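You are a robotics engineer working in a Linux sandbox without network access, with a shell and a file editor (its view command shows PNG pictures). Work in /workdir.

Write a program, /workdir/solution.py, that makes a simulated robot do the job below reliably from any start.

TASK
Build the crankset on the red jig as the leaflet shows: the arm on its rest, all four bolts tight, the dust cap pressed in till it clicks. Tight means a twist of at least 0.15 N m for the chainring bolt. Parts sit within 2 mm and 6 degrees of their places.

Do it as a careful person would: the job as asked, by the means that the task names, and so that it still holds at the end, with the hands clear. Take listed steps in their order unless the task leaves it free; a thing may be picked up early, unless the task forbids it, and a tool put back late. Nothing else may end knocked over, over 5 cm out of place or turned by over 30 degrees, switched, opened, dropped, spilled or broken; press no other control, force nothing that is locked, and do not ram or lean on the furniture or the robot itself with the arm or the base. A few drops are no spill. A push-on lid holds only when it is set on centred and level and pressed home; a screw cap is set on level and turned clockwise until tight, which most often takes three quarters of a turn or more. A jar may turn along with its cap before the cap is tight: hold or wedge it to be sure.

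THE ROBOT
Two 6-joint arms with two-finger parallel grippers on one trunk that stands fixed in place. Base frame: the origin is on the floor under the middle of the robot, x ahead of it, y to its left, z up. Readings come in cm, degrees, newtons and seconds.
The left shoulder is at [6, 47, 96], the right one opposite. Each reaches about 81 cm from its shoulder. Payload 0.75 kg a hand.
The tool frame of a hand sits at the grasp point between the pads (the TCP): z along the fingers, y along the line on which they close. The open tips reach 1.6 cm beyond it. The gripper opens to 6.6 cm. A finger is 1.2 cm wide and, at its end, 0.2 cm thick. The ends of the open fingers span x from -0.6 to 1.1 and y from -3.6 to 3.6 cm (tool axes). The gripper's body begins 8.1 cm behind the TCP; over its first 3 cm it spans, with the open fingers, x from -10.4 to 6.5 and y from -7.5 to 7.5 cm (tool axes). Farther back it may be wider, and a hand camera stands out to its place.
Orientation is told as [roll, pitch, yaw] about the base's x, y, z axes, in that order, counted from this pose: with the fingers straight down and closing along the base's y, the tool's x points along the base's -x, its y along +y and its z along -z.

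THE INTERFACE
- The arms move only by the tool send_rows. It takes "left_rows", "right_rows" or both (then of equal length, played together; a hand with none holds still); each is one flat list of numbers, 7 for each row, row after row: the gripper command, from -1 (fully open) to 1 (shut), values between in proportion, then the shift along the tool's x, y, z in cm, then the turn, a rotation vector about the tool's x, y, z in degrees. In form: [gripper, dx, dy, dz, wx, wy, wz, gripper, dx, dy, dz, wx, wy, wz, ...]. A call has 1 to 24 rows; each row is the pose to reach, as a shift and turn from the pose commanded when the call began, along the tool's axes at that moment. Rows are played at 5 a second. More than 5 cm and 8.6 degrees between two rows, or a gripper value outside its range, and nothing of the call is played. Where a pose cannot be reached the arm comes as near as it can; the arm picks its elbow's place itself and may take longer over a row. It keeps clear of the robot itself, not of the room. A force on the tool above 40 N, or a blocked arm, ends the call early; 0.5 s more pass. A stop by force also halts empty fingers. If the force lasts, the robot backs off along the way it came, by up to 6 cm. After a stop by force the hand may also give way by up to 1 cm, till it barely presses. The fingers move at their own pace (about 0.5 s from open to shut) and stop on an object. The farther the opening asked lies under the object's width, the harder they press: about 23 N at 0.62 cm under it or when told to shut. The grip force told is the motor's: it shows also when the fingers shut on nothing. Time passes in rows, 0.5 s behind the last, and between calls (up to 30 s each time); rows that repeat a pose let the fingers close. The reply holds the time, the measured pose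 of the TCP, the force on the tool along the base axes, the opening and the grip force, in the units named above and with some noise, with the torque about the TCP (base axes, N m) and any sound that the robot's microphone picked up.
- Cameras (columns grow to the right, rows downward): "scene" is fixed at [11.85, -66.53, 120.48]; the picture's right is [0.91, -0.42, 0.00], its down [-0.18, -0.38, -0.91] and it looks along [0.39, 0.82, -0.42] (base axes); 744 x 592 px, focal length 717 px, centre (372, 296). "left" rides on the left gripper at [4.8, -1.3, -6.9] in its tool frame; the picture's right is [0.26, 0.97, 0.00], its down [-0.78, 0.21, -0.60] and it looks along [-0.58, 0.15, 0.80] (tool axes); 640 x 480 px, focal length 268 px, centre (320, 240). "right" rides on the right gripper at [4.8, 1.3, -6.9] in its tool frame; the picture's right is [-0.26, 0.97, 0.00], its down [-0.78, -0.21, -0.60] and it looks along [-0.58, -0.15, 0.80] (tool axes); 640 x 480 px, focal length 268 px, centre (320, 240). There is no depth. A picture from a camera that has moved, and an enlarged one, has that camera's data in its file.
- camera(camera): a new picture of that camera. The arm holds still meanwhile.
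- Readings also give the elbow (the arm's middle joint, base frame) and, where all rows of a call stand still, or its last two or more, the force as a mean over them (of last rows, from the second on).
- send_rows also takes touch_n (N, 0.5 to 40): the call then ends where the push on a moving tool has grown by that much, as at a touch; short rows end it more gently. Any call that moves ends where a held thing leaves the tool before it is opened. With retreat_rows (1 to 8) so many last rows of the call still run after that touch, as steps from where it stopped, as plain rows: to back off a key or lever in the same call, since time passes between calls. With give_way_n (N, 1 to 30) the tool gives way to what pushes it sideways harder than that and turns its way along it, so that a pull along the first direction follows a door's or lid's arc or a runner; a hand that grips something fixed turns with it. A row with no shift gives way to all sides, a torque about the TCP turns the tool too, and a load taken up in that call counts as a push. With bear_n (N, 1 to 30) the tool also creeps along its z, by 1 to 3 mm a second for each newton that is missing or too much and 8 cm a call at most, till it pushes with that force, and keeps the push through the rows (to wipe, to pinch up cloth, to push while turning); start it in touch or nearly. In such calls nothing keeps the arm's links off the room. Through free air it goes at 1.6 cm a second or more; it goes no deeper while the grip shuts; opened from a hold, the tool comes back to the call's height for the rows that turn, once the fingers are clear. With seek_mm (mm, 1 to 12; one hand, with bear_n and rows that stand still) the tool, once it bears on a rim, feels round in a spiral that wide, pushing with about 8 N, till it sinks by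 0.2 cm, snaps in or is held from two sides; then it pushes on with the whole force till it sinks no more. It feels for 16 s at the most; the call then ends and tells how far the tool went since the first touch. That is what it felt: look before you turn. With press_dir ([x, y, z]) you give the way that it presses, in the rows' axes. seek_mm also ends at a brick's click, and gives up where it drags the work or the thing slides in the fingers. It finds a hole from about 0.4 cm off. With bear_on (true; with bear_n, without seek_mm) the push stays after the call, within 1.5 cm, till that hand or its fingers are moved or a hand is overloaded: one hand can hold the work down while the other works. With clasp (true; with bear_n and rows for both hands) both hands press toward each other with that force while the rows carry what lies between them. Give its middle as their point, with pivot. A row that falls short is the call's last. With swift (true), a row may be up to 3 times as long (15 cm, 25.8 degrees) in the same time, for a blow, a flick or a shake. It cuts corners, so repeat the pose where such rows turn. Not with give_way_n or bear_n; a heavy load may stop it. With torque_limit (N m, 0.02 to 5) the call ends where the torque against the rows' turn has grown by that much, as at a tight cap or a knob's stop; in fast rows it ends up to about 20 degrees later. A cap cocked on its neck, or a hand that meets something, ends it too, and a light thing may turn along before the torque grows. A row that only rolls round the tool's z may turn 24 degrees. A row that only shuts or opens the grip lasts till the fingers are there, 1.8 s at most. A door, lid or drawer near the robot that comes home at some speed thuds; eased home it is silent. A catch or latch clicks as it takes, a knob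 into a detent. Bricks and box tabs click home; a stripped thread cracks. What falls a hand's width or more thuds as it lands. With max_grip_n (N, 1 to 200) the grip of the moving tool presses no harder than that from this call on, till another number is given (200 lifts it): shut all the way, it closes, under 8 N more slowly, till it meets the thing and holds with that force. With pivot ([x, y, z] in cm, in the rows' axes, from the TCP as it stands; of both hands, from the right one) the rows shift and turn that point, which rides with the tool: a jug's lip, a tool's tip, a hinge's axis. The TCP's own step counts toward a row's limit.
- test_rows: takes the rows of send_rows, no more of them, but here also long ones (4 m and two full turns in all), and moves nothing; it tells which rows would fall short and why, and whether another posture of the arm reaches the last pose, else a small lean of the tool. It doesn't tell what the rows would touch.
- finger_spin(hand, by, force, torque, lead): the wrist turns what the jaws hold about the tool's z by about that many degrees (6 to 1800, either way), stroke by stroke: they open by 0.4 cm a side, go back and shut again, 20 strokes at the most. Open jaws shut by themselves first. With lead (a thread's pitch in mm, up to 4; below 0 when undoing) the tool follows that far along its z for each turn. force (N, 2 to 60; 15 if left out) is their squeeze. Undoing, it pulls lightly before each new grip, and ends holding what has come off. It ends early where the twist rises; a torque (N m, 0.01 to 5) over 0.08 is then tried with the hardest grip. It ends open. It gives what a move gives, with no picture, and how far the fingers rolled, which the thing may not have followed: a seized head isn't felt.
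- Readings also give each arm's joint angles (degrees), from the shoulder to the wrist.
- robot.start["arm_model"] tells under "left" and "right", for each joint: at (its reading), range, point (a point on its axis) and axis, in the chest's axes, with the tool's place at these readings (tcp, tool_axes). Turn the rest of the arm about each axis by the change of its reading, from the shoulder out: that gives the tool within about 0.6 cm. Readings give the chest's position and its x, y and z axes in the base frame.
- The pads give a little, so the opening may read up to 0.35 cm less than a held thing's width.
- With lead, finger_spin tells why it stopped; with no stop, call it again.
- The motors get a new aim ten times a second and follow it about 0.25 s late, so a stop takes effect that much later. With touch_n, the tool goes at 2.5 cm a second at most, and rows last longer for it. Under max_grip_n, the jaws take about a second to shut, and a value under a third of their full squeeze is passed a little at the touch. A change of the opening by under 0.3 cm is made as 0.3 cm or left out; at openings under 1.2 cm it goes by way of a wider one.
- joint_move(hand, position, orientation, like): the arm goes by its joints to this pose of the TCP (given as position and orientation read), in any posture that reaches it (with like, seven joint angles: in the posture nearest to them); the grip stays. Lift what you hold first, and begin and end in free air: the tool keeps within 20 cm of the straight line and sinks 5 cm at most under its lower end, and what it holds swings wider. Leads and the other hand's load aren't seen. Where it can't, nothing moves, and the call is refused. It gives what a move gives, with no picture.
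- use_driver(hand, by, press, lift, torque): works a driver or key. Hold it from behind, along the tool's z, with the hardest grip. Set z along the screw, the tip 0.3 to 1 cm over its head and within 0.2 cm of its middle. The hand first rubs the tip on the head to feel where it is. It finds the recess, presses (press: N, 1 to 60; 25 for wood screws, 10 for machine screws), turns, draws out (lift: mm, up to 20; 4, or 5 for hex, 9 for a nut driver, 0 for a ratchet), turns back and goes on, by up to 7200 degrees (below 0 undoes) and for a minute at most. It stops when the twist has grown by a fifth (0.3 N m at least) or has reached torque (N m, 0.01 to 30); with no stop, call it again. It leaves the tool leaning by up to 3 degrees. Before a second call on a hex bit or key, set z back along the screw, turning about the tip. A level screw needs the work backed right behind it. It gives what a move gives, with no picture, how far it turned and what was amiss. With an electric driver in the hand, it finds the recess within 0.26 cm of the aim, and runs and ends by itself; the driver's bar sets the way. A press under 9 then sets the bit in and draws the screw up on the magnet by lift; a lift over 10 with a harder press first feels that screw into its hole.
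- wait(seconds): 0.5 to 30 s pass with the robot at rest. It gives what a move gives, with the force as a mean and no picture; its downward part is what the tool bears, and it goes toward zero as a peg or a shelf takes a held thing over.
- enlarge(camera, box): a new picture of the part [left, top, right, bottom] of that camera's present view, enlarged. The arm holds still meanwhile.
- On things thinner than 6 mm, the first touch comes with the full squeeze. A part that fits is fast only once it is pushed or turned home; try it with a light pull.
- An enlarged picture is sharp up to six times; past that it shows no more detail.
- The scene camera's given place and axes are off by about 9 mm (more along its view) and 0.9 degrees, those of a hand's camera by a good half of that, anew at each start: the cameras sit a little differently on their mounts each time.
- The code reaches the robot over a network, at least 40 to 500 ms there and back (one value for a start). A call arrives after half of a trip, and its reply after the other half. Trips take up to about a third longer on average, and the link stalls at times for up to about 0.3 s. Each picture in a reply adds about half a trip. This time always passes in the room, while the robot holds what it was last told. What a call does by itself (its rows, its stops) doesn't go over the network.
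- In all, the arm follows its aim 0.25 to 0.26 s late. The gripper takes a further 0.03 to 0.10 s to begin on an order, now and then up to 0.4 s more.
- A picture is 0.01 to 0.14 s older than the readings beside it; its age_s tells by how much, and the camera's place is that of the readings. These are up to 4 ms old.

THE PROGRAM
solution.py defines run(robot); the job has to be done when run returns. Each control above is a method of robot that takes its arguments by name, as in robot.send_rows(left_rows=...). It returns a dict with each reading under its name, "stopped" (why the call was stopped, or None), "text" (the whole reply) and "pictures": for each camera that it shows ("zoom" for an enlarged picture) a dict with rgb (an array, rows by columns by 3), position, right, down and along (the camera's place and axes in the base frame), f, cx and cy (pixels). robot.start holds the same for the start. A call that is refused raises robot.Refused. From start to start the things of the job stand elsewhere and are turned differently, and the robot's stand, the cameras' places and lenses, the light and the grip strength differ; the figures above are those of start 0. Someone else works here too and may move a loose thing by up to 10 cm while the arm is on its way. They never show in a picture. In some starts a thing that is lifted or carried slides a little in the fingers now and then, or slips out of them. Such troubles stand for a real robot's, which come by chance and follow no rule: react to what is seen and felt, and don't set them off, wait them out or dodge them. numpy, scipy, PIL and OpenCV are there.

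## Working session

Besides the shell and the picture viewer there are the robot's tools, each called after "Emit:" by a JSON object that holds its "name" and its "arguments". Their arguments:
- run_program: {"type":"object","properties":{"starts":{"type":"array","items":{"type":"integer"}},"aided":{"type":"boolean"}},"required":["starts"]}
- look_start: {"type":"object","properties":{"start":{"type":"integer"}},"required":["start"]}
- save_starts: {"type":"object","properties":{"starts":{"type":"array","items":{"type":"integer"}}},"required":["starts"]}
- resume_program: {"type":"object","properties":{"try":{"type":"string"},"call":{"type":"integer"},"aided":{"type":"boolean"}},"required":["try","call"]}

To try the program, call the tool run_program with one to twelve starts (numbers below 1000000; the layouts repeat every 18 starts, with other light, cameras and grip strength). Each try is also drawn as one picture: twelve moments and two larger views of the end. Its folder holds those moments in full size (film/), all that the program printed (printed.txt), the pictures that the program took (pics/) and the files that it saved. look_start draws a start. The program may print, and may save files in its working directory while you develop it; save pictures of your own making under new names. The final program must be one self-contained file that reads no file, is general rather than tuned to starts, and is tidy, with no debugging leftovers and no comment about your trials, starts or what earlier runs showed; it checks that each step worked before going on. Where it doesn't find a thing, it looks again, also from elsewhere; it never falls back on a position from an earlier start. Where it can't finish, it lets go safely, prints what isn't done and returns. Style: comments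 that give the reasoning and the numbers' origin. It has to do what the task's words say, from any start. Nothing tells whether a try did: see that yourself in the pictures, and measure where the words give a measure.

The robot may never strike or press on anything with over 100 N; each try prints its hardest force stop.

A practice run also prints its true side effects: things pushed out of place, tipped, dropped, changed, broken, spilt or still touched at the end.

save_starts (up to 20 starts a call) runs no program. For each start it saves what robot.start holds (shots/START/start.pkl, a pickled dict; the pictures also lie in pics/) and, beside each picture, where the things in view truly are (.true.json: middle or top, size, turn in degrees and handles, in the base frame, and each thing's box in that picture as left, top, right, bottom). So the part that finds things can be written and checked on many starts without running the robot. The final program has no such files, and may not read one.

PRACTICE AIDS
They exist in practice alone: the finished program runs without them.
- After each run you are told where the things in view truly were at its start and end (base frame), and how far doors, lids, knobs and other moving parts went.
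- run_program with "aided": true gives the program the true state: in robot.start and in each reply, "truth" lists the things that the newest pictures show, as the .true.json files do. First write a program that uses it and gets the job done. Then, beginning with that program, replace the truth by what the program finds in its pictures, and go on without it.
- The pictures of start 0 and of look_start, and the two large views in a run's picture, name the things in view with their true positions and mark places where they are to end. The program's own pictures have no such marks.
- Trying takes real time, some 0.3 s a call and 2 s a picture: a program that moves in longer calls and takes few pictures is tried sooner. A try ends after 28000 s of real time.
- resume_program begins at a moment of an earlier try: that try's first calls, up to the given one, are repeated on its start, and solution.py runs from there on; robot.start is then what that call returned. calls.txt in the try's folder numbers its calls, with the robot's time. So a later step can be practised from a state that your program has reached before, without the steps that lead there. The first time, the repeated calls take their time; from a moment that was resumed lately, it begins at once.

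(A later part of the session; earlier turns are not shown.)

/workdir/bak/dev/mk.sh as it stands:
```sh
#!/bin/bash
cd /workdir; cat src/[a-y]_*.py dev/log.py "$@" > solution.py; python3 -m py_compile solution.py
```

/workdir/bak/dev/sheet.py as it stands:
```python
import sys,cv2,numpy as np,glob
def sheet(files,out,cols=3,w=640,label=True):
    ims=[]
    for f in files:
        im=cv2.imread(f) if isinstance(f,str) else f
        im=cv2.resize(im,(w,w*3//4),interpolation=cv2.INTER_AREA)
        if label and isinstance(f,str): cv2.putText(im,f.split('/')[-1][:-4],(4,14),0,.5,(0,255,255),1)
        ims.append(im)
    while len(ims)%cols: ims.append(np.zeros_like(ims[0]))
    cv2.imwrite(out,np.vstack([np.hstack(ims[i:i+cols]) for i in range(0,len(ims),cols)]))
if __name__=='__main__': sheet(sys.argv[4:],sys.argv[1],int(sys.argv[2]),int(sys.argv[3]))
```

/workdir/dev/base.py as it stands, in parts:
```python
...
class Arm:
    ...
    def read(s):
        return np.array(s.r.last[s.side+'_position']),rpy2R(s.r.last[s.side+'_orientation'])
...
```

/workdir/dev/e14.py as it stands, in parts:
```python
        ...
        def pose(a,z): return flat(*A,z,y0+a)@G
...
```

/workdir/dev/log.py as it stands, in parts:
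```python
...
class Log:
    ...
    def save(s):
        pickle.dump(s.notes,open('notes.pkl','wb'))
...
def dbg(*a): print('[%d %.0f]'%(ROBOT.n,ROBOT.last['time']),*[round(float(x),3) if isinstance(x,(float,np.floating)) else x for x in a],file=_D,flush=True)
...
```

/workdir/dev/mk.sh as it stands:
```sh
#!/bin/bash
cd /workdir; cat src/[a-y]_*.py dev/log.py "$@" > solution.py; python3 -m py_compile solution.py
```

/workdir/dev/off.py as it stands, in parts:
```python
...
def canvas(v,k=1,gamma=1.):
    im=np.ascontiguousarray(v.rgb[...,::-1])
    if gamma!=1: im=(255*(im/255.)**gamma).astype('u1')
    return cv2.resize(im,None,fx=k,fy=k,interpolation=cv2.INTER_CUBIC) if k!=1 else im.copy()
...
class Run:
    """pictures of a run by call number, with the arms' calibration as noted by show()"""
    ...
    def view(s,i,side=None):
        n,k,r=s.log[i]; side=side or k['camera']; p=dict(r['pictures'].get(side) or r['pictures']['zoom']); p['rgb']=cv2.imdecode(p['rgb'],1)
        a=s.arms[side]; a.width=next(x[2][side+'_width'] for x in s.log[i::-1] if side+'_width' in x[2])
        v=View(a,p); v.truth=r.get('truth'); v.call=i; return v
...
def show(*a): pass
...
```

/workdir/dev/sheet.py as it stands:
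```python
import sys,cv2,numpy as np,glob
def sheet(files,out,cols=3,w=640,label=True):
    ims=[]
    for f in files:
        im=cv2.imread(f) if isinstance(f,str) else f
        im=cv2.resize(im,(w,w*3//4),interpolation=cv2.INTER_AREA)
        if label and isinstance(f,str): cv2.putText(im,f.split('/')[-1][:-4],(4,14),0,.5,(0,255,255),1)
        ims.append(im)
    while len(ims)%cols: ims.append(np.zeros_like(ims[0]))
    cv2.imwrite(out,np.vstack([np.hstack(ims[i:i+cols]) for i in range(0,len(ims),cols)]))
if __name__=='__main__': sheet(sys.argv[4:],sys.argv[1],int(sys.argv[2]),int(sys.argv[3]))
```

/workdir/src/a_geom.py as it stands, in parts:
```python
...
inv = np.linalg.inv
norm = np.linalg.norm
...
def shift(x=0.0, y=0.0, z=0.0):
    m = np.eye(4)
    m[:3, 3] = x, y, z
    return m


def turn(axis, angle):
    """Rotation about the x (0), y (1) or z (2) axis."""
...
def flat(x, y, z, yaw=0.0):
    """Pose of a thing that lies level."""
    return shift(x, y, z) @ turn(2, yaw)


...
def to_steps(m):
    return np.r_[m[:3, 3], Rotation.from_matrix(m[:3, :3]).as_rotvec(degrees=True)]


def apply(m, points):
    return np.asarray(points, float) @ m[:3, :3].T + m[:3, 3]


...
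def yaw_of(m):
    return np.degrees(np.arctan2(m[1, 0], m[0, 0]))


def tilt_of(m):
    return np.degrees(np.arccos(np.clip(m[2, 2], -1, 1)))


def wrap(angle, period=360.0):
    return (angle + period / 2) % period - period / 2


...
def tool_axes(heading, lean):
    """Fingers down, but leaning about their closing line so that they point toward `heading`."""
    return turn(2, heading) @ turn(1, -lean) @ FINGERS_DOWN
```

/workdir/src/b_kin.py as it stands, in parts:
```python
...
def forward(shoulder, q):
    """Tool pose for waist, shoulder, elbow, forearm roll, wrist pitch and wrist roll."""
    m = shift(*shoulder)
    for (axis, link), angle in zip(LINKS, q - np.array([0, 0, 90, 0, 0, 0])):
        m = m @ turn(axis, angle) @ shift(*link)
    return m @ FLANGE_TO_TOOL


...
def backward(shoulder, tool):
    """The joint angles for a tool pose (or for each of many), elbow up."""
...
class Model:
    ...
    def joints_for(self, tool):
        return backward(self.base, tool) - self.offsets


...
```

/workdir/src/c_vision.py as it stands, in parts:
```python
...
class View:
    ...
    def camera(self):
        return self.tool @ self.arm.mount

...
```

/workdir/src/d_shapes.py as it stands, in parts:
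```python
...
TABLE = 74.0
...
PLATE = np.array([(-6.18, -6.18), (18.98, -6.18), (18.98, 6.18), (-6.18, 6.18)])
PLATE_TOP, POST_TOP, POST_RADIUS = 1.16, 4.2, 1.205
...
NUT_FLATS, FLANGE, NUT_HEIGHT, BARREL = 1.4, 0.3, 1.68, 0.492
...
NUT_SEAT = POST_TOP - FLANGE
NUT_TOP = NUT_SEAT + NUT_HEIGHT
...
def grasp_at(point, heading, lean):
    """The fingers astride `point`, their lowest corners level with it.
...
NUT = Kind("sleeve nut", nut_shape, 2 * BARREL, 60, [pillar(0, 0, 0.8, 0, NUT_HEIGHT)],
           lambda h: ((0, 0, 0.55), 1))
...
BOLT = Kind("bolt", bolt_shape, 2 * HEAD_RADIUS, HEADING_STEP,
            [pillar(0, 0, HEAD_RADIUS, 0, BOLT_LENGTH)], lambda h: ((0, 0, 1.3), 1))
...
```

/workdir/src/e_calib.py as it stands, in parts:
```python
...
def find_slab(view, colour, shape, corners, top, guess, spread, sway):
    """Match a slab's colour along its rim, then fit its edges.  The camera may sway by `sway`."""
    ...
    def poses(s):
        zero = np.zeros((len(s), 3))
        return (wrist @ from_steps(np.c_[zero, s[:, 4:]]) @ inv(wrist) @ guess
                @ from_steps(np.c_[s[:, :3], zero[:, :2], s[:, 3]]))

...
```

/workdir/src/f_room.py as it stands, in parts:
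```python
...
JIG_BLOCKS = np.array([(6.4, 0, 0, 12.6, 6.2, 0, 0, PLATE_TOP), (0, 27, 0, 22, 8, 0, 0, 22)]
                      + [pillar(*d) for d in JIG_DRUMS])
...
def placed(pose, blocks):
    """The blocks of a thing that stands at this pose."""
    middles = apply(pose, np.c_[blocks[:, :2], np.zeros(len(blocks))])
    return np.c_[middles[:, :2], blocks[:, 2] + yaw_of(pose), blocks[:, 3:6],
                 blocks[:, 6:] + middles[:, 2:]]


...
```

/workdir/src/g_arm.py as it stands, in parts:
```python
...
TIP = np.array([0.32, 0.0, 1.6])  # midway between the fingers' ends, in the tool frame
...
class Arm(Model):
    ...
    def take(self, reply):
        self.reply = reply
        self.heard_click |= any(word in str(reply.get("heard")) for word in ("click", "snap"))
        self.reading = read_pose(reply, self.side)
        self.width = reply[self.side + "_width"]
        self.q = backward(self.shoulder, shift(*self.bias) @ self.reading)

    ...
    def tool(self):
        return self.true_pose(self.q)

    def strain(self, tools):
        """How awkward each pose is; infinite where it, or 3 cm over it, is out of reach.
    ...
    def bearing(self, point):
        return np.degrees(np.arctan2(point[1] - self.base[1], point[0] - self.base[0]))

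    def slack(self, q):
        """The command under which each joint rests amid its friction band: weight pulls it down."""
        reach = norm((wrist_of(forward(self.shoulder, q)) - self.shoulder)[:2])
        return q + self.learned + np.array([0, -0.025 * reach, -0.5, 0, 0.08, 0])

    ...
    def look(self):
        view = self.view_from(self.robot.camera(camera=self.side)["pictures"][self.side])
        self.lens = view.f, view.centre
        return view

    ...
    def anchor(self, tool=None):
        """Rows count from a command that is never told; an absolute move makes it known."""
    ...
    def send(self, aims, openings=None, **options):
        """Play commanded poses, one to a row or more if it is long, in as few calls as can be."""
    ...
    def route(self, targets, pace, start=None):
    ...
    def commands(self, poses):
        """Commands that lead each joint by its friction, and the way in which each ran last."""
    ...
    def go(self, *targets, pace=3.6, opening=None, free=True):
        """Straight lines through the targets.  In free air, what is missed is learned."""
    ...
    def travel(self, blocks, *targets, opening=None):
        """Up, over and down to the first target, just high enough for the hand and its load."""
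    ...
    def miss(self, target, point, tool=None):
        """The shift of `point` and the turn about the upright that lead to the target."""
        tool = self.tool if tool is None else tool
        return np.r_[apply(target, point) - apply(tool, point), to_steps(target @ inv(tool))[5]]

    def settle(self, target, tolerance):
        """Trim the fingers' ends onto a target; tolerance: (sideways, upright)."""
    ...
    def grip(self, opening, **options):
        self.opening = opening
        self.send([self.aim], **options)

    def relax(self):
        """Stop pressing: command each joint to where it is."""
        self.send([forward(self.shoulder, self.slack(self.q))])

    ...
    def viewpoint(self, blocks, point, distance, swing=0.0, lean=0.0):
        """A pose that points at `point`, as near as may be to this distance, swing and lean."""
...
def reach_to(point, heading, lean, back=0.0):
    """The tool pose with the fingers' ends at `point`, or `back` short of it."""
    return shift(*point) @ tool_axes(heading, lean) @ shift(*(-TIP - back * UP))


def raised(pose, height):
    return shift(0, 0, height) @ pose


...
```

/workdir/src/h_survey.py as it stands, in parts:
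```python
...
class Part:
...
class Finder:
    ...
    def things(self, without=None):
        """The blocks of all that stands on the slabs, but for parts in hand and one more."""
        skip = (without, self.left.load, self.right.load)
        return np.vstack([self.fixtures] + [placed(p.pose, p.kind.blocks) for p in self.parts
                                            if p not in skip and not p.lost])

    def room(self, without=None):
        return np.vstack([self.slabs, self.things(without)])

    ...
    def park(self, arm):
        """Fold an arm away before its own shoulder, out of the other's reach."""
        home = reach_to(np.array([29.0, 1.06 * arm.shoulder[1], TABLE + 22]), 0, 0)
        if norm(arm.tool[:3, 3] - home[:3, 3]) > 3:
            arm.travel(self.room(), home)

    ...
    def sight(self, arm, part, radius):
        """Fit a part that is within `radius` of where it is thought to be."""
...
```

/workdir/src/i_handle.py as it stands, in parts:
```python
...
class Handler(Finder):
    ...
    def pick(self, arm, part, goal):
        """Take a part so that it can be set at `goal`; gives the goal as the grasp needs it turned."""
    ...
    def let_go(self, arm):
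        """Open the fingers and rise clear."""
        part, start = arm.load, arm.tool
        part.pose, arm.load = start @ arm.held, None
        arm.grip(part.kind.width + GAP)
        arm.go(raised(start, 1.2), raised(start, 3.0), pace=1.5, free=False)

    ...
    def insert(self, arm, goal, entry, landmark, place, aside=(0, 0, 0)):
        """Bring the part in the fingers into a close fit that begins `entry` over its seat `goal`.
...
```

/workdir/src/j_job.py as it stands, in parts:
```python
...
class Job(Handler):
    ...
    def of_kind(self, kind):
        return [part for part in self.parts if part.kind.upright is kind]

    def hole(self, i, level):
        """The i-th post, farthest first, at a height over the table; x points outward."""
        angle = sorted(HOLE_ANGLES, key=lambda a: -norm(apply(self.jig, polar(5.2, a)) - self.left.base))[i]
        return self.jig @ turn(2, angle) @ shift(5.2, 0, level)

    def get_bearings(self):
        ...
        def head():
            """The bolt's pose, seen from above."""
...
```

View /tmp/a.png

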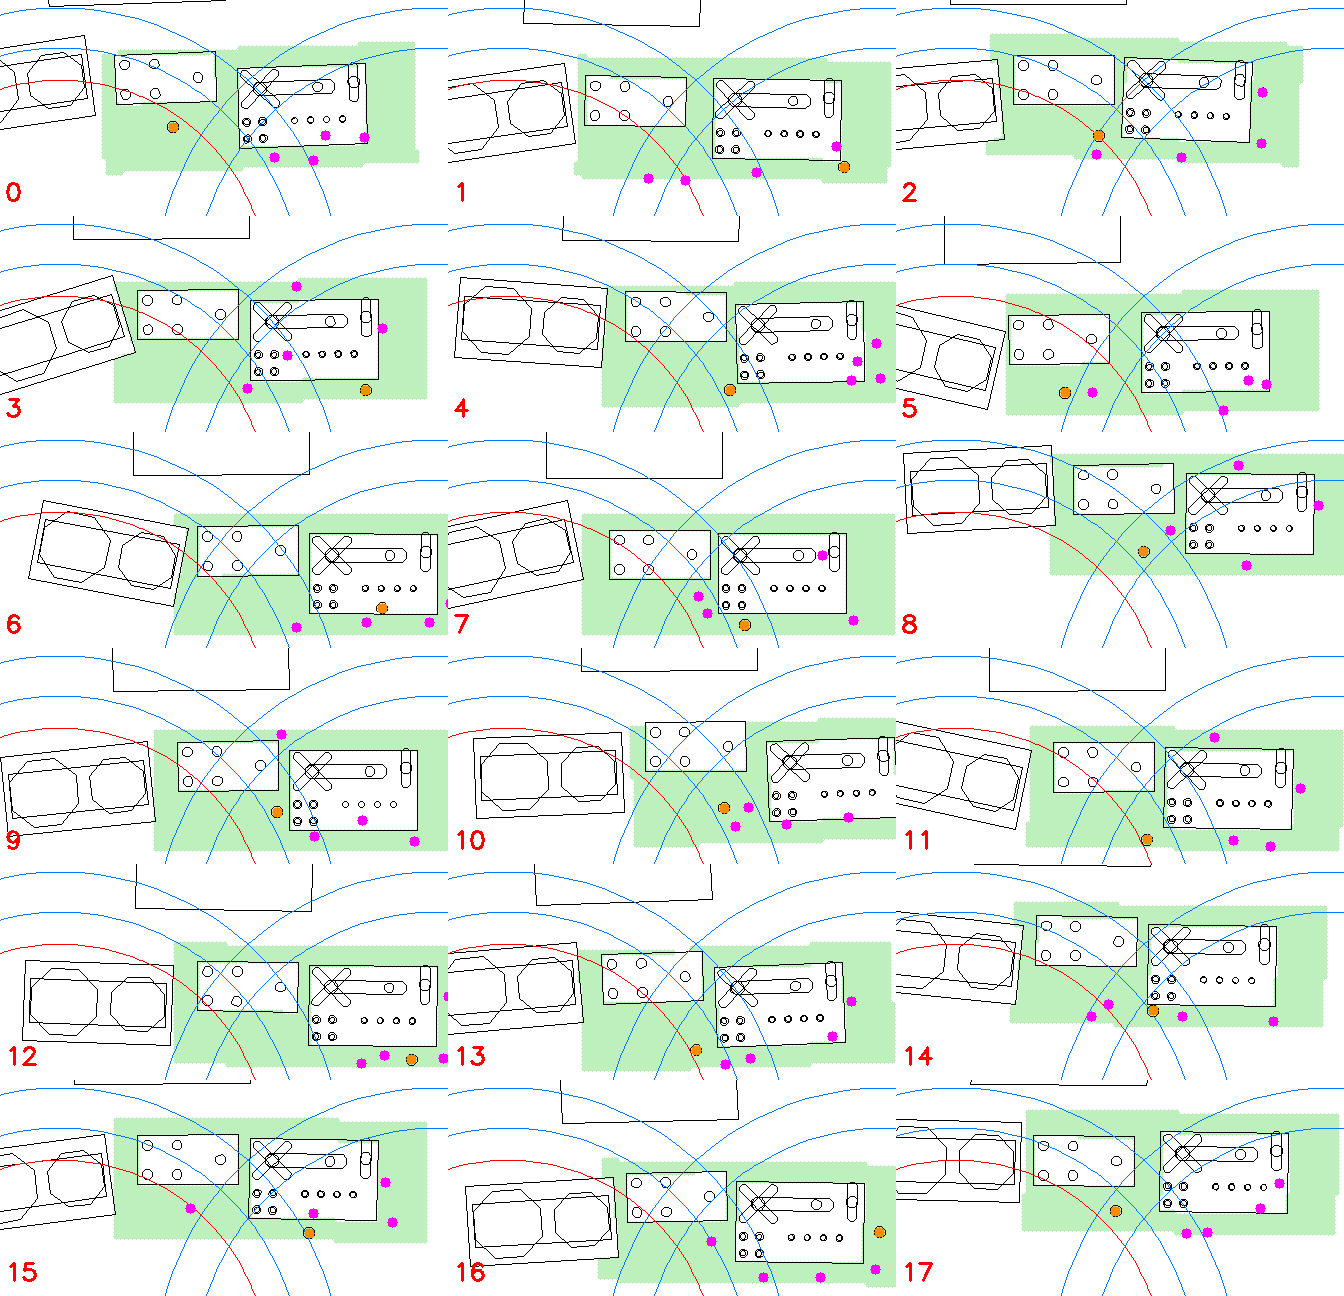

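```bash
cd /workdir; cat > dev/e17.py <<'E'
import traceback
TR={}
def seen(*cams):
    TR.clear()
    for c in cams:
        for t in ROBOT.camera(camera=c).get('truth') or (): TR.setdefault(t['name'],[]).append(t)
def T(name,p):
    ts=TR.get(name) or ROBOT.things(name)
    t=min(ts,key=lambda t:norm(np.array(t['centre'])-p),default=None); return (np.array(t['centre']),t['yaw'],t['tilt']) if t else (np.zeros(3),0,0)
def extra(r): return str([l for l in r['text'].split('\n') if l and not l.startswith(('left','right','chest','time','truth'))])[:500]
KEYN='t-handle hex key'
def refind(H):
    L=H.left; L.travel(H.room(),L.viewpoint(H.room(),apply(H.jig,(3,0,2)),11,0,5),opening=6.6); v=L.look()
    f=find_slab(v,redness,jig_shape,PLATE,PLATE_TOP,H.jig,2.0,.1); show('jig',v,(jig_shape,f.pose)); dbg('jig',f.share,to_steps(inv(H.jig)@f.pose))
    setjig(H,flat(*f.pose[:2,3],TABLE,yaw_of(f.pose)))
def setjig(H,p):
    H.jig=p; H.slabs[1]=placed(p,JIG_BLOCKS[:1])[0]; H.fixtures[1:6]=placed(p,JIG_BLOCKS[2:])
def run(robot):
    robot=Log(robot)
    try:
        H=Job(robot); R,L=H.right,H.left; nuts=robot.things('sleeve nut'); H.get_bearings(); home_jig=H.jig
        d=lambda t:norm(np.array(t['centre'])-L.base); nuts.sort(key=d)
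        nut=Part(NUT,flat(*nuts[0]['centre'][:2],74+1.7*(nuts[0]['centre'][2]>75.6))); H.parts.append(nut); H.parts.sort(key=lambda p:norm(p.pose[:3,3]-L.base))
        K=H.board@flat(13.5,5.5,1.7,90); keyp=apply(K,(0,0,6))
        h=0; post=flat(*H.hole(h,POST_TOP)[:3,3],yaw_of(H.jig))
        goal=H.pick(L,nut,post@flat(0,0,-FLANGE,30)); H.insert(L,goal,FLANGE,post_shape,post); L.relax(); H.let_go(L); nut.pose=goal
        part=H.of_kind(BOLT)[0]; goal=H.pick(L,part,H.hole(h,NUT_TOP-.3)); H.insert(L,goal,.3,barrel_shape,H.hole(h,NUT_SEAT)); L.relax(); H.let_go(L); part.pose=goal
        # drag by the near left post
        old=H.jig; goal=old@flat(-1,-5.5,0,15); p=np.array([-3.68,-3.68,2.3]); g=grasp_at(p,wrap(L.bearing(apply(old,p))-yaw_of(old)),5)
        L.travel(H.room(),raised(old@g,4),opening=3.8); L.go(raised(old@g,1.5),old@g,pace=2); L.settle(old@g,(.2,.2)); L.grip(0); dbg('post',L.width,L.reply['left_contact_force'])
        held=inv(L.tool)@old; end=goal@inv(held); poses=L.route([end],.8); aims,way=L.commands(poses); lead=np.zeros(6)
        for n in range(0,len(poses),3):
            L.send([forward(L.shoulder,backward(L.shoulder,a)+lead) for a in aims[n:n+3]]); e=L.joints_for(poses[n:n+3][-1])-L.q; lead=lead+.5*e*(1,0,1,1,1,1)
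            dbg('drag',to_steps(inv(poses[n:n+3][-1]@held)@L.tool@held),lead,L.reply['left_contact_force'])
        L.relax(); est=L.tool@held; L.grip(3.8); L.go(raised(L.tool,4),free=False); dbg('est-goal',to_steps(inv(goal)@est)); setjig(H,flat(*est[:2,3],74,yaw_of(est))); refind(H)
        for q in (nut,part): q.pose=H.jig@inv(old)@q.pose
        L.travel(H.room(),L.viewpoint(H.room(),apply(part.pose,(0,0,1.9)),4))
        f=H.sight(L,part,.4); head=apply(f.pose,(0,0,1.9)); dbg('bolt',T('chainring bolt',head),head,norm((head-L.base)[:2]))
        H.park(L); H.park(R)
        R.bend=-1; R.anchor(reach_to(np.array([48,-50,104.]),-4,85))
        GR=grasp_at(np.array([-2.3,0,10.45]),0,82); GL=shift(0,0,10.9)@tool_axes(0,0)@shift(0,0,-.7)
        R.go(raised(K@GR,8),raised(K@GR,3.5),opening=3.4); show('keyhover',R.look())
        R.go(raised(K@GR,2),raised(K@GR,1),K@GR,pace=1.5); dbg('at',R.miss(K@GR,TIP))
        R.grip(0); dbg('grip',R.width,R.reply['right_grip_force'])
        home=R.tool; R.go(raised(home,2),raised(home,6),pace=1.2,free=False)
        best=min(((R.strain(P@GR)+L.strain(P@GL),i,P) for i,P in enumerate(flat(x,y,79,a) for x in np.arange(-8,1,2)+H.board[0,3]-3 for y in range(0,16,2) for a in range(20,100,10))),key=lambda x:x[:2]); P=best[2]; dbg('meet',best[0],P[:3,3],yaw_of(P))
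        P=best[2]=None or raised(P,3) if 0 else P
    except Mishap as e: dbg('MISHAP',e)
    except Exception: pass
    try:
        P=meet=raised(best[2],3)
        R.go(raised(home,9),raised(P@GR,4),P@GR); P=R.tool@inv(GR)
        L.go(raised(P@GL,8),raised(P@GL,4),opening=3.6); show('Lhover',L.look())
        L.go(raised(P@GL,2),P@GL,pace=1.5); dbg('L settle',L.settle(P@GL,(.15,.15)))
        L.grip(0); dbg('L grip',L.width); R.grip(3.6); R.go(R.tool@shift(0,0,-2),R.tool@shift(0,0,-7),R.tool@shift(0,0,-13)@turn(1,15),pace=2,free=False); show('Lheld',L.look())
        for a in (0,90,-90):
            L.go(P@turn(2,a)@GL); show('Rsee%d'%a,R.look()); dbg('held',a,T(KEYN,P[:3,3]),apply(L.tool@inv(GL),(0,0,5.9)),L.width)
        def hand(z): return flat(*head[:2],head[2]+z,L.bearing(head))@GL
        L.go(raised(P@GL,4),hand(3),hand(.7)); L.settle(hand(.7),(.1,.1)); show('Lover',L.look())
        seen('scene','left','right'); k,b=T(KEYN,head),T('chainring bolt',head); dbg('over',k,b,k[0]-b[0])
        for n in range(3):
            t0=L.reply['time']; r=robot.use_driver(hand='left',by=2600,press=10,lift=5,torque=.3); L.take(r); seen('scene','left','right')
            dbg('driver',r['time']-t0,r['stopped'],extra(r),[k for k in r if not k.startswith(('left','right','chest'))],T(KEYN,head),T('chainring bolt',head),L.miss(hand(0),inv(GL)[:3,3]),tilt_of(L.tool@inv(GL)))
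            cv2.imwrite('t%d.jpg'%n,np.zeros((2,2),'u1'))
            L.aim=forward(L.shoulder,L.slack(L.q)); L.go(raised(L.tool,1.5),free=False); L.anchor(); show('Lheld',L.look())
            if n<2: L.go(hand(1.5),hand(.5)); L.settle(hand(.5),(.1,.1)); cv2.imwrite('s%d.jpg'%n,np.zeros((2,2),'u1'))
        P=meet; L.go(raised(L.tool,4),raised(P@GL,4),P@GL); P=L.tool@inv(GL)
        R.go(P@GR@shift(0,0,-8),P@GR@shift(0,0,-3)); show('Rsee',R.look()); R.go(P@GR,pace=1.5); dbg('R back',R.miss(P@GR,TIP)); R.grip(0); dbg(R.width)
        L.grip(3.6); L.go(raised(L.tool,2),raised(L.tool,6),pace=2,free=False); show('keyheld',R.look()); H.park(L)
        R.go(raised(R.tool,4),raised(home,9),raised(home,5.2)); show('keyup',R.look()); seen('scene'); dbg('ret',T(KEYN,keyp),keyp,R.miss(raised(home,5.2),inv(GR)[:3,3]))
        for n in range(4):
            R.go(raised(home,4.8),raised(home,3.6),pace=.4,free=False); m=R.miss(raised(home,3.6),inv(GR)[:3,3]); dbg('tap',m,R.reply['right_contact_force'])
            if m[2]>-.3: break
        R.go(raised(home,.3),pace=1,free=False)
        show('keyheld',R.look()); R.grip(3.6); R.go(R.tool@shift(0,0,-4),free=False); show('end',R.look()); seen('scene'); dbg(T(KEYN,keyp))
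        # push back
        at=lambda J,d:J@grasp_at(np.array([5.5,-6.18-d,.45]),90,35)
        L.travel(H.room(),raised(at(H.jig,1.2),2),at(H.jig,1.2),opening=6.6); show('push',L.look()); L.go(at(H.jig,0),at(home_jig,-.5),pace=.8,free=False); dbg('pushed',L.miss(at(home_jig,0),TIP),L.reply['left_contact_force'])
        L.go(L.tool@shift(0,0,-2),free=False); setjig(H,home_jig); refind(H)
    except Mishap as e: dbg('MISHAP',e)
    except Exception: print(traceback.format_exc()[-900:])
    finally: robot.save()
E
python3 - <<'E'
s=open('/workdir/dev/e17.py').read()
a=s.index("        P=best[2]=None"); b=s.index("        P=meet=raised")
open('/workdir/dev/e17.py','w').write(s[:a]+s[b:])
E
dev/mk.sh dev/e17.py
```

```text
(no output)
```

Emit:
{"name": "run_program", "arguments": {"starts": [1,13,5,7], "aided": true}}

```text
start 1: the program ran to its end; ended at 255 s after 144 calls; force stops 0; side effects: none; picture: runs/023_start1/film.png
truly, at the start (base frame, cm): small chainring middle [50.9, 40.0, 77.0], turned -82.0 degrees; large chainring middle [48.3, 58.2, 77.0], turned -82.0 degrees; crank middle [52.9, -16.4, 77.8], turned -91.0 degrees; sleeve nut middle [32.9, 2.6, 74.8], turned -2.0 degrees; chainring spacer middle [44.7, -18.0, 76.9], turned -91.0 degrees; sleeve nut middle [33.3, 12.0, 74.8], turned -25.0 degrees; chainring spacer middle [44.6, -22.0, 76.9], turned -91.0 degrees; sleeve nut middle [35.0, -15.1, 74.8], turned 180.0 degrees; chainring spacer middle [44.6, -26.0, 76.9], turned -91.0 degrees; sleeve nut middle [41.5, -35.0, 76.5], turned 33.0 degrees; chainring spacer middle [44.5, -30.0, 76.9], turned -91.0 degrees; dust cap middle [36.2, -37.1, 74.6], turned 18.0 degrees; chainring bolt middle [40.6, -6.0,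 76.9], turned -91.0 degrees; chainring bolt middle [40.6, -10.0, 76.9], turned -91.0 degrees; chainring bolt middle [44.8, -6.0, 76.9], turned -91.0 degrees; chainring bolt middle [44.8, -10.0, 76.9], turned -91.0 degrees
truly, at the end (base frame, cm): small chainring middle [50.9, 40.0, 77.0], turned -82.0 degrees; large chainring middle [48.3, 58.2, 77.0], turned -82.0 degrees; crank middle [52.9, -16.4, 77.8], turned -91.0 degrees; sleeve nut middle [32.9, 2.6, 74.8], turned -2.0 degrees; chainring spacer middle [44.7, -18.0, 76.9], turned -91.0 degrees; sleeve nut middle [52.3, 19.5, 78.8], turned -16.0 degrees; chainring spacer middle [44.6, -22.0, 76.9], turned -91.0 degrees; sleeve nut middle [35.0, -15.1, 74.8], turned 180.0 degrees; chainring spacer middle [44.6, -26.0, 76.9], turned -91.0 degrees; chainring spacer middle [44.5, -30.0, 76.9], turned -91.0 degrees; chainring bolt middle [52.3, 19.5, 80.3], turned -52.0 degrees; chainring bolt middle [40.6, -10.0, 76.9], turned -91.0 degrees; chainring bolt middle [44.8, -6.0, 76.9], turned -91.0 degrees; chainring bolt middle [44.8, -10.0, 76.9], turned -91.0 degrees; crank jig middle [49.4, 16.0, 77.2], turned -76.0 degrees; crank board middle [48.3, -20.1, 77.1], turned -91.0 degrees

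start 13: the program ran to its end; ended at 240 s after 143 calls; force stops 0; side effects: none; picture: runs/023_start13/film.png
truly, at the start (base frame, cm): small chainring middle [47.7, 37.6, 77.0], turned -85.0 degrees; large chainring middle [46.2, 55.9, 77.0], turned -85.0 degrees; crank middle [47.2, -17.0, 77.8], turned -88.0 degrees; sleeve nut middle [27.9, -7.3, 74.8], turned -99.0 degrees; chainring spacer middle [39.1, -19.0, 76.9], turned -88.0 degrees; sleeve nut middle [29.3, -13.7, 74.8], turned 100.0 degrees; chainring spacer middle [39.2, -23.0, 76.9], turned -88.0 degrees; sleeve nut middle [43.7, -38.8, 74.8], turned 18.0 degrees; chainring spacer middle [39.4, -27.0, 76.9], turned -88.0 degrees; sleeve nut middle [35.0, -34.0, 76.5], turned 16.0 degrees; chainring spacer middle [39.5, -31.0, 76.9], turned -88.0 degrees; dust cap middle [31.4, -0.1, 74.6], turned 8.0 degrees; chainring bolt middle [34.5, -7.2, 76.9], turned -88.0 degrees; chainring bolt middle [34.6, -11.2, 76.9], turned -88.0 degrees; chainring bolt middle [38.7, -7.0, 76.9], turned -88.0 degrees; chainring bolt middle [38.8, -11.0, 76.9], turned -88.0 degrees
truly, at the end (base frame, cm): small chainring middle [47.7, 37.6, 77.0], turned -85.0 degrees; large chainring middle [46.2, 55.9, 77.0], turned -85.0 degrees; crank middle [47.2, -17.0, 77.8], turned -88.0 degrees; sleeve nut middle [47.5, 14.4, 78.8], turned -77.0 degrees; chainring spacer middle [39.1, -19.0, 76.9], turned -88.0 degrees; sleeve nut middle [29.3, -13.7, 74.8], turned 100.0 degrees; chainring spacer middle [39.2, -23.0, 76.9], turned -88.0 degrees; chainring spacer middle [39.4, -27.0, 76.9], turned -88.0 degrees; chainring spacer middle [39.5, -31.0, 76.9], turned -88.0 degrees; dust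 cap middle [31.4, -0.1, 74.6], turned 8.0 degrees; chainring bolt middle [47.5, 14.4, 80.3], turned -51.0 degrees; chainring bolt middle [34.6, -11.2, 76.9], turned -88.0 degrees; chainring bolt middle [38.7, -7.0, 76.9], turned -88.0 degrees; chainring bolt middle [38.8, -11.0, 76.9], turned -88.0 degrees; t-handle hex key middle [47.6, -35.0, 81.5], turned -89.0 degrees; crank jig middle [44.6, 10.9, 77.2], turned -77.0 degrees

start 5: the program ran to its end; ended at 62 s after 32 calls; force stops 0; side effects: none; picture: runs/023_start5/film.png
truly, at the start (base frame, cm): small chainring middle [41.3, 45.3, 77.0], turned -103.0 degrees; large chainring middle [45.4, 63.2, 77.0], turned -103.0 degrees; crank middle [48.6, -11.5, 77.8], turned -89.0 degrees; sleeve nut middle [29.5, -19.9, 74.8], turned 8.0 degrees; chainring spacer middle [40.5, -13.3, 76.9], turned -89.0 degrees; sleeve nut middle [36.8, -26.2, 76.5], turned -25.0 degrees; chainring spacer middle [40.5, -17.3, 76.9], turned -89.0 degrees; sleeve nut middle [33.9, 13.0, 74.8], turned -64.0 degrees; chainring spacer middle [40.5, -21.3, 76.9], turned -89.0 degrees; sleeve nut middle [36.0, -30.7, 76.5], turned -105.0 degrees; chainring spacer middle [40.6, -25.3, 76.9], turned -89.0 degrees; dust cap middle [33.8, 19.7, 74.6], turned 80.0 degrees; chainring bolt middle [36.1, -1.3, 76.9], turned -89.0 degrees; chainring bolt middle [36.2, -5.3, 76.9], turned -89.0 degrees; chainring bolt middle [40.3, -1.3, 76.9], turned -89.0 degrees; chainring bolt middle [40.4, -5.3, 76.9], turned -89.0 degrees
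truly, at the end (base frame, cm): small chainring middle [41.3, 45.3, 77.0], turned -103.0 degrees; large chainring middle [45.4, 63.2, 77.0], turned -103.0 degrees; crank middle [48.6, -11.5, 77.8], turned -89.0 degrees; chainring spacer middle [40.5, -13.3, 76.9], turned -89.0 degrees; sleeve nut middle [36.8, -26.2, 76.5], turned -25.0 degrees; chainring spacer middle [40.5, -17.3, 76.9], turned -89.0 degrees; sleeve nut middle [51.7, 22.7, 78.8], turned -30.0 degrees; chainring spacer middle [40.5, -21.3, 76.9], turned -89.0 degrees; sleeve nut middle [36.0, -30.7, 76.5], turned -105.0 degrees; chainring spacer middle [40.6, -25.3, 76.9], turned -89.0 degrees; chainring bolt middle [36.1, -1.3, 76.9], turned -89.0 degrees; chainring bolt middle [40.3, -1.3, 76.9], turned -89.0 degrees; chainring bolt middle [40.4, -5.3, 76.9], turned -89.0 degrees; crank board middle [44.1, -15.3, 77.1], turned -89.0 degrees; crank jig middle [48.0, 20.0, 77.2], turned -90.0 degrees; t-handle hex key middle [49.7, -28.7, 81.6], turned -89.0 degrees

start 7: the program ran to its end; ended at 258 s after 147 calls; force stops 0; side effects: none; picture: runs/023_start7/film.png
truly, at the start (base frame, cm): small chainring middle [49.2, 38.6, 77.0], turned -78.0 degrees; large chainring middle [45.4, 56.6, 77.0], turned -78.0 degrees; crank middle [47.1, -17.8, 77.8], turned -90.0 degrees; sleeve nut middle [36.8, -0.5, 74.8], turned -82.0 degrees; chainring spacer middle [38.9, -19.5, 76.9], turned -90.0 degrees; sleeve nut middle [47.2, -31.7, 76.5], turned -130.0 degrees; chainring spacer middle [38.9, -23.5, 76.9], turned -90.0 degrees; sleeve nut middle [30.9, -39.3, 74.8], turned -85.0 degrees; chainring spacer middle [38.9, -27.5, 76.9], turned -90.0 degrees;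 sleeve nut middle [32.6, -2.9, 74.8], turned 142.0 degrees; chainring spacer middle [38.9, -31.5, 76.9], turned -90.0 degrees; dust cap middle [29.7, -12.2, 74.6], turned 45.0 degrees; chainring bolt middle [34.7, -7.5, 76.9], turned -90.0 degrees; chainring bolt middle [34.7, -11.5, 76.9], turned -90.0 degrees; chainring bolt middle [38.9, -7.5, 76.9], turned -90.0 degrees; chainring bolt middle [38.9, -11.5, 76.9], turned -90.0 degrees
truly, at the end (base frame, cm): small chainring middle [49.2, 38.6, 77.0], turned -78.0 degrees; large chainring middle [45.4, 56.6, 77.0], turned -78.0 degrees; crank middle [47.1, -17.8, 77.8], turned -90.0 degrees; sleeve nut middle [36.8, -0.5, 74.8], turned -82.0 degrees; chainring spacer middle [38.9, -19.5, 76.9], turned -90.0 degrees; chainring spacer middle [38.9, -23.5, 76.9], turned -90.0 degrees; sleeve nut middle [30.9, -39.3, 74.8], turned -85.0 degrees; chainring spacer middle [38.9, -27.5, 76.9], turned -90.0 degrees; sleeve nut middle [53.9, 9.8, 74.7], turned 90.0 degrees; dust cap middle [29.7, -12.2, 74.6], turned 45.0 degrees; chainring bolt middle [52.4, 9.8, 74.7], turned -89.0 degrees; chainring bolt middle [34.7, -11.5, 76.9], turned -90.0 degrees; chainring bolt middle [38.9, -7.5, 76.9], turned -90.0 degrees; chainring bolt middle [38.9, -11.5, 76.9], turned -90.0 degrees; t-handle hex key middle [47.9, -35.0, 81.6], turned -90.0 degrees; crank jig middle [44.5, 11.1, 77.2], turned -76.0 degrees
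```

```bash
cd /workdir; cat runs/023_start1/dbg.txt | grep -v "tap \[" | tail -n +10 | cut -c1-700; echo; tail -3 runs/023_start5/dbg.txt | cut -c1-300; ls -l --time-style=full-iso runs/023_start1/[st]?.jpg | cut -c30-
```

```text
[36 54]   sight bolt 0.745 [ 0.08 -0.39  0.09  0.    0.01 -0.  ]
[36 54]   plan left 1.502 lean 25
[40 59]   gripped [ 0.02 -0.12  0.05  0.06] width 1.06 33.1
[43 64]   load 0.805 [ 0.   -0.01  0.1   0.12 -2.4  -0.  ]
[43 64]   mark 0.74 [-0.03 -0.02  0.11  0.02  0.03  0.  ] tilt 2.141
[51 75] post 2.37 [4.9, -2.6, 6.6]
[52 77] drag [ 0.17  0.85  0.1   1.12 -0.46 -1.16] [-0.23  0.    0.47 -0.06  0.39 -0.78] [22.8, -10.1, -14.3]
[53 78] drag [ 0.12  0.39  0.05  0.18 -0.18  0.42] [-0.31  0.    0.83 -0.06  0.32 -0.65] [22.2, -9.9, -13.5]
[54 79] drag [ 0.23  0.34  0.11  0.59 -0.47  0.2 ] [-0.33  0.    0.95 -0.16  0.62 -0.48] [20.1, -8.5, -10.9]
[57 83] est-goal [ 0.21  0.23  0.11  0.5  -0.42  0.39]
[59 85] jig 0.923 [ 0.07 -0.04  0.04 -0.25  0.02 -1.21]
[61 86]   sight bolt 0.764 [-0.01 -0.01  0.17 -0.03  0.    0.  ]
[61 86] bolt (array([52.3, 19.5, 80.3]), -51.0, 0) [52.01 19.6  81.35] 54.173
[66 98] at [ 0.08  0.01  0.36 -0.23]
[67 99] grip 1.7 32.8
[68 101] meet 0.832 [43.16 14.   79.  ] 50.0
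[72 113] L settle [-0.1  -0.06  0.05  0.06]
[73 114] L grip 1.7
[78 120] held 0 (array([43.1, 13.7, 87.7]), -41.0, 1) [42.86 14.04 87.66] 1.7
[81 129] held 90 (array([43.5, 13.9, 87.4]), 53.0, 0) [43.08 14.11 87.34] 1.7
[84 135] held -90 (array([42.9, 13.9, 87.7]), -128.0, 1) [42.75 14.03 87.62] 1.7
[94 149] over (array([52.2, 19.4, 88.1]), -121.0, 3) (array([52.3, 19.5, 80.3]), -51.0, 0) [-0.1 -0.1  7.8]
[98 172] driver 23.0 the bit has slid off the head ['turned: 0.0', 'stopped: the bit has slid off the head'] ['stopped', 'text', 'time', 'turned', 'truth', 'pictures'] (array([53.2, 19.1, 85.1]), -122.0, 24) (array([52.2, 19.5, 80.3]), -52.0, 0) [-3.44  0.89  1.56  3.26] 23.798
[106 189] driver 11.9 the bit has slid off the head ['turned: 0.0', 'stopped: the bit has slid off the head'] ['stopped', 'text', 'time', 'turned', 'truth', 'pictures'] (array([52.7, 18.9, 85.3]), -132.0, 23) (array([52.3, 19.5, 80.3]), -52.0, 0) [-2.79  1.41  1.42 13.28] 23.314
[116 209] driver 12.7 the bit has slid off the head ['turned: 0.0', 'stopped: the bit has slid off the head'] ['stopped', 'text', 'time', 'turned', 'truth', 'pictures'] (array([52.9, 19.4, 85.7]), -119.0, 23) (array([52.3, 19.5, 80.3]), -52.0, 0) [-3.17  0.42  0.97  0.29] 23.52
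[123 221] R back [0.1  0.1  0.06 0.32]
[124 222] 1.7
[131 234] ret (array([0., 0., 0.]), 0, 0) [ 53.51 -33.45  81.7 ] [0.06 0.3  0.02 0.17]
[141 247] (array([0., 0., 0.]), 0, 0)
[144 255] MISHAP the left arm stopped: stopped in row 10 (left hand): the arm was blocked (hand on something outside); the commanded pose is now the measured one

[30 58]   plan left 0.064 lean 5
[32 61]   sight bolt 0.132 [-0.49 -0.23  0.08 -0.04  0.01  0.  ]
[32 61] MISHAP the bolt is not where it was
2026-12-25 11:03:02.825030556 +0000 runs/023_start1/s0.jpg
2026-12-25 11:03:27.513866894 +0000 runs/023_start1/s1.jpg
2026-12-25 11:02:57.624302776 +0000 runs/023_start1/t0.jpg
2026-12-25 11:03:17.116869024 +0000 runs/023_start1/t1.jpg
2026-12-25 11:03:45.026668961 +0000 runs/023_start1/t2.jpg
```

```bash
cd /workdir; for k in 13 7; do echo == $k; grep -E "post|drag|est-|jig|bolt \(|over|driver|ret|push|MISHAP|held" runs/023_start$k/dbg.txt | cut -c1-560; done
```

```text
== 13
[48 68] post 2.33 [3.2, -2.8, 5.8]
[49 69] drag [ 0.12  0.88  0.13  1.29 -0.62 -1.05] [-0.3   0.    0.23 -0.18  0.61 -0.7 ] [19.6, -10.8, -12.7]
[50 70] drag [ 0.13  0.7   0.07  0.75 -0.24 -0.13] [-0.5   0.    0.59 -0.47  0.78 -0.77] [20.1, -12.3, -8.0]
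[51 71] drag [ 0.22  0.58  0.12  0.51 -0.57 -0.16] [-0.73  0.    0.85 -0.5   1.02 -1.04] [21.1, -13.2, -12.4]
[54 74] est-goal [ 0.26  0.52  0.12  0.45 -0.66 -0.06]
[56 76] jig 0.916 [ 0.1  -0.02 -0.    0.01  0.06 -1.61]
[58 78] bolt (array([47.5, 14.4, 80.3]), -51.0, 0) [47.95 14.31 81.31] 53.176
[78 114] held 0 (array([0., 0., 0.]), 0, 0) [39.65  9.91 87.37] 1.71
[81 123] held 90 (array([0., 0., 0.]), 0, 0) [39.8   9.85 87.26] 1.71
[84 129] held -90 (array([0., 0., 0.]), 0, 0) [39.6   9.94 87.42] 1.71
[94 143] over (array([47.2, 14.6, 87.7]), -126.0, 1) (array([47.5, 14.4, 80.3]), -51.0, 0) [-0.3  0.2  7.4]
[98 165] driver 22.4 the bit has slid off the head ['turned: 0.0', 'stopped: the bit has slid off the head'] ['stopped', 'text', 'time', 'turned', 'truth', 'pictures'] (array([47.2, 13.9, 86.3]), -132.0, 35) (array([47.6, 14.1, 80.4]), -50.0, 9) [-1.99  3.37 -0.29  2.31] 35.804
[106 182] driver 13.0 the bit has slid off the head ['turned: 0.0', 'stopped: the bit has slid off the head'] ['stopped', 'text', 'time', 'turned', 'truth', 'pictures'] (array([47.3, 14. , 86.4]), -131.0, 32) (array([47.5, 14.4, 80.3]), -50.0, 0) [-2.23  3.32 -0.56  1.52] 35.443
[114 198] driver 11.8 the bit has slid off the head ['turned: 0.0', 'stopped: the bit has slid off the head'] ['stopped', 'text', 'time', 'turned', 'truth', 'pictures'] (array([46.5, 14. , 86.5]), -138.0, 30) (array([47.5, 14.4, 80.3]), -50.0, 0) [-1.02  3.53 -0.57  7.58] 33.933
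[129 222] ret (array([0., 0., 0.]), 0, 0) [ 48.82 -34.34  81.7 ] [-0.16  0.19  0.19  0.32]
[140 236] pushed [4.27 4.18 0.3  3.31] [-13.0, -17.1, -6.3]
[143 240] jig 0.071 [ 0.62  0.07 -0.38  0.94 -0.53 -3.43]
== 7
[49 70] post 2.33 [-4.6, 3.1, 4.9]
[50 71] drag [ 0.02  0.7   0.12  0.84 -0.38 -0.13] [-0.24  0.    0.22 -0.19  0.33 -0.18] [19.2, -14.0, -15.4]
[51 72] drag [ 0.03  0.48  0.1   0.33 -0.41  0.41] [-0.45  0.    0.38 -0.19  0.49 -0.17] [17.9, -14.1, -11.1]
[52 73] drag [ 0.17  0.51  0.15  0.5  -0.46  0.13] [-0.63  0.    0.58 -0.31  0.67 -0.19] [20.6, -14.1, -13.0]
[55 76] est-goal [ 0.17  0.5   0.16  0.58 -0.5   0.24]
[57 78] jig 0.925 [ 0.07 -0.04  0.04 -0.19 -0.05 -1.48]
[59 79] bolt (array([47.4, 14.6, 80.3]), -59.0, 0) [46.63 14.76 81.36] 52.82
[79 116] held 0 (array([0., 0., 0.]), 0, 0) [39.14  9.84 87.66] 1.72
[82 125] held 90 (array([0., 0., 0.]), 0, 0) [39.03  9.95 87.79] 1.69
[85 131] held -90 (array([0., 0., 0.]), 0, 0) [39.11  9.68 87.65] 1.69
[95 146] over (array([47.3, 14.6, 88. ]), -129.0, 1) (array([47.4, 14.6, 80.3]), -59.0, 0) [-0.1  0.   7.7]
[99 167] driver 21.5 the bit has slid off the head ['turned: 0.0', 'stopped: the bit has slid off the head'] ['stopped', 'text', 'time', 'turned', 'truth', 'pictures'] (array([48. , 13.9, 86.4]), -139.0, 35) (array([52.4,  9.8, 74.7]), -89.0, 91) [-2.87  3.17 -0.26 10.19] 35.491
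[107 185] driver 13.1 the bit has slid off the head ['turned: 0.0', 'stopped: the bit has slid off the head'] ['stopped', 'text', 'time', 'turned', 'truth', 'pictures'] (array([48. , 14.2, 85.4]), -135.0, 34) (array([52.4,  9.8, 74.7]), -89.0, 91) [-3.06  2.72  0.82  7.29] 35.049
[119 217] driver 22.0 the bit has slid off the head ['turned: 0.0', 'stopped: the bit has slid off the head'] ['stopped', 'text', 'time', 'turned', 'truth', 'pictures'] (array([47.9, 14.4, 85.1]), -135.0, 33) (array([52.4,  9.8, 74.7]), -89.0, 91) [-2.89  2.51  1.02  7.6 ] 34.478
[134 241] ret (array([0., 0., 0.]), 0, 0) [ 47.7  -35.16  81.7 ] [-0.08  0.01  0.15  0.07]
[144 254] pushed [4.51 3.83 0.35 3.13] [-12.9, -16.0, -7.1]
[147 258] jig 0.323 [ 1.28 -4.36 -0.16 -1.89 -0.3  13.66]
```

```bash
cd /workdir; ls runs/023_start1/ | tr '\n' ' '; rm -f /tmp/a.png; python3 dev/sheet.py /tmp/a.png 3 560 runs/023_start1/v*_Lover.jpg runs/023_start13/v*_Lover.jpg runs/023_start7/v*_Lover.jpg runs/023_start1/v*Rsee0.jpg runs/023_start1/v*Rsee90.jpg runs/023_start1/v*keyup.jpg
```

```text
calls.txt dbg.txt film film.png log.pk notes.pkl pics printed.txt s0.jpg s1.jpg solution.py t0.jpg t1.jpg t2.jpg v0021_sight.jpg v0030_load.jpg v0030_mark.jpg v0036_sight.jpg v0043_load.jpg v0043_mark.jpg v0059_jig.jpg v0061_sight.jpg v0065_keyhover.jpg v0071_Lhover.jpg v0076_Lheld.jpg v0078_Rsee0.jpg v0081_Rsee90.jpg v0084_Rsee-90.jpg v0091_Lover.jpg v0101_Lheld.jpg v0109_Lheld.jpg v0119_Lheld.jpg v0122_Rsee.jpg v0127_keyheld.jpg v0130_keyup.jpg v0137_keyheld.jpg v0140_end.jpg v0143_push.jpg 
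```

View /tmp/a.png

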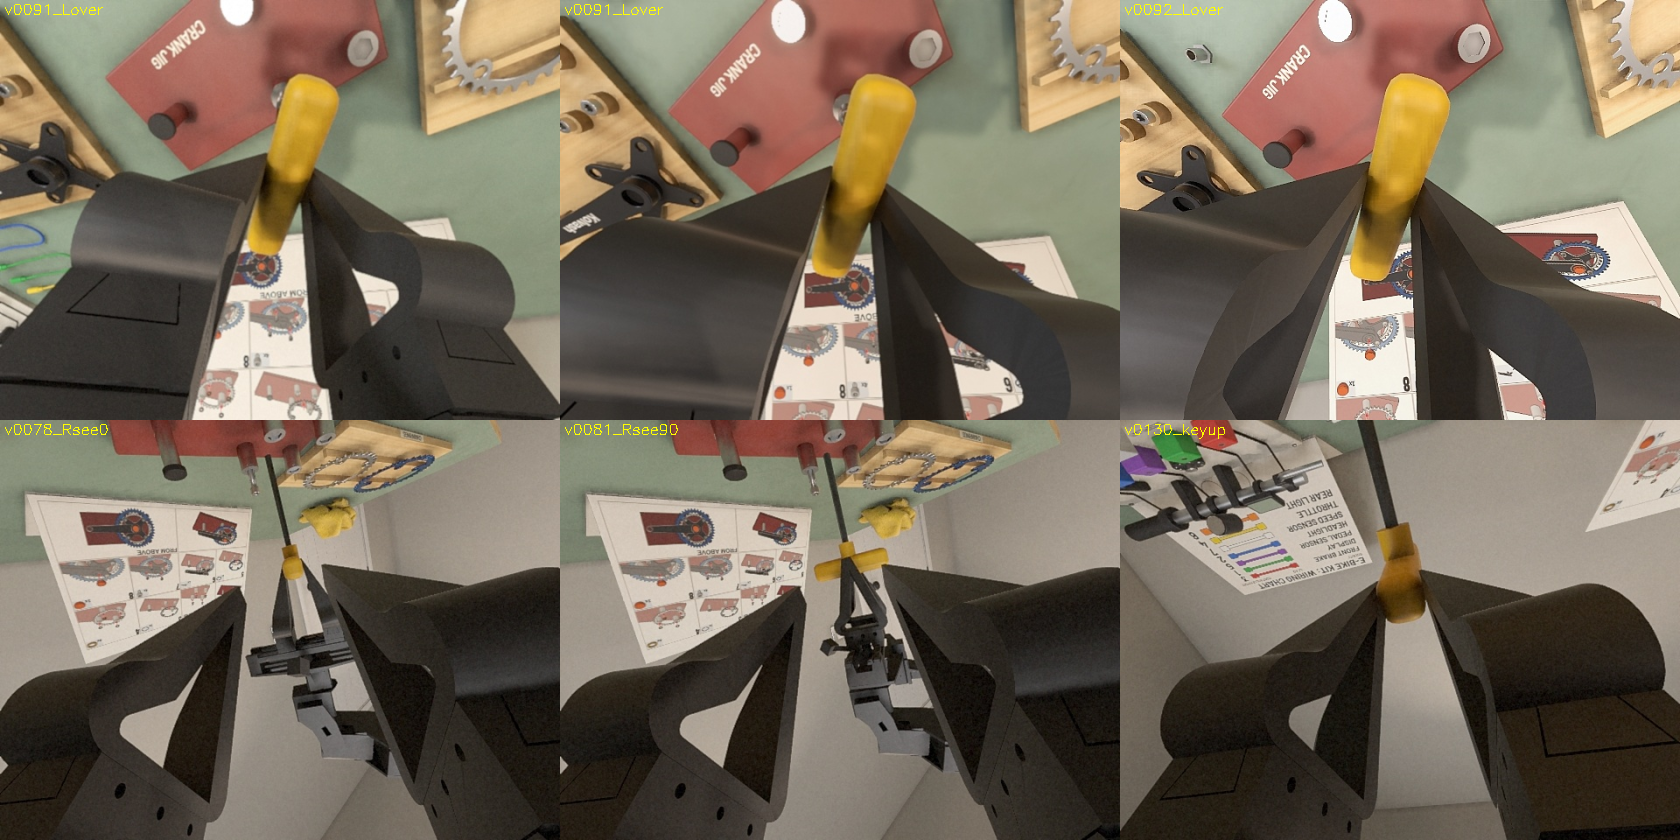

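```bash
cd /workdir; rm -f /tmp/a.png; cat > /tmp/m.py <<'E'
exec(open('/workdir/dev/off.py').read())
ims=[]
for d,name,ns in(('021_start13','head',(0,3)),('021_start29','head',(1,)),('022_start1','key',(1,3)),('022_start13','key',(5,))):
    R=Run(d); S=[n for n in R.shows if n[1]==name]
    for i in ns:
        v=R.view(S[i][2]); ims.append(cv2.resize(canvas(v,1,.6),(560,420)))
cv2.imwrite('/tmp/a.png',np.vstack([np.hstack(ims[:3]),np.hstack(ims[3:])]))
E
python3 /tmp/m.py
```

```text
(no output)
```

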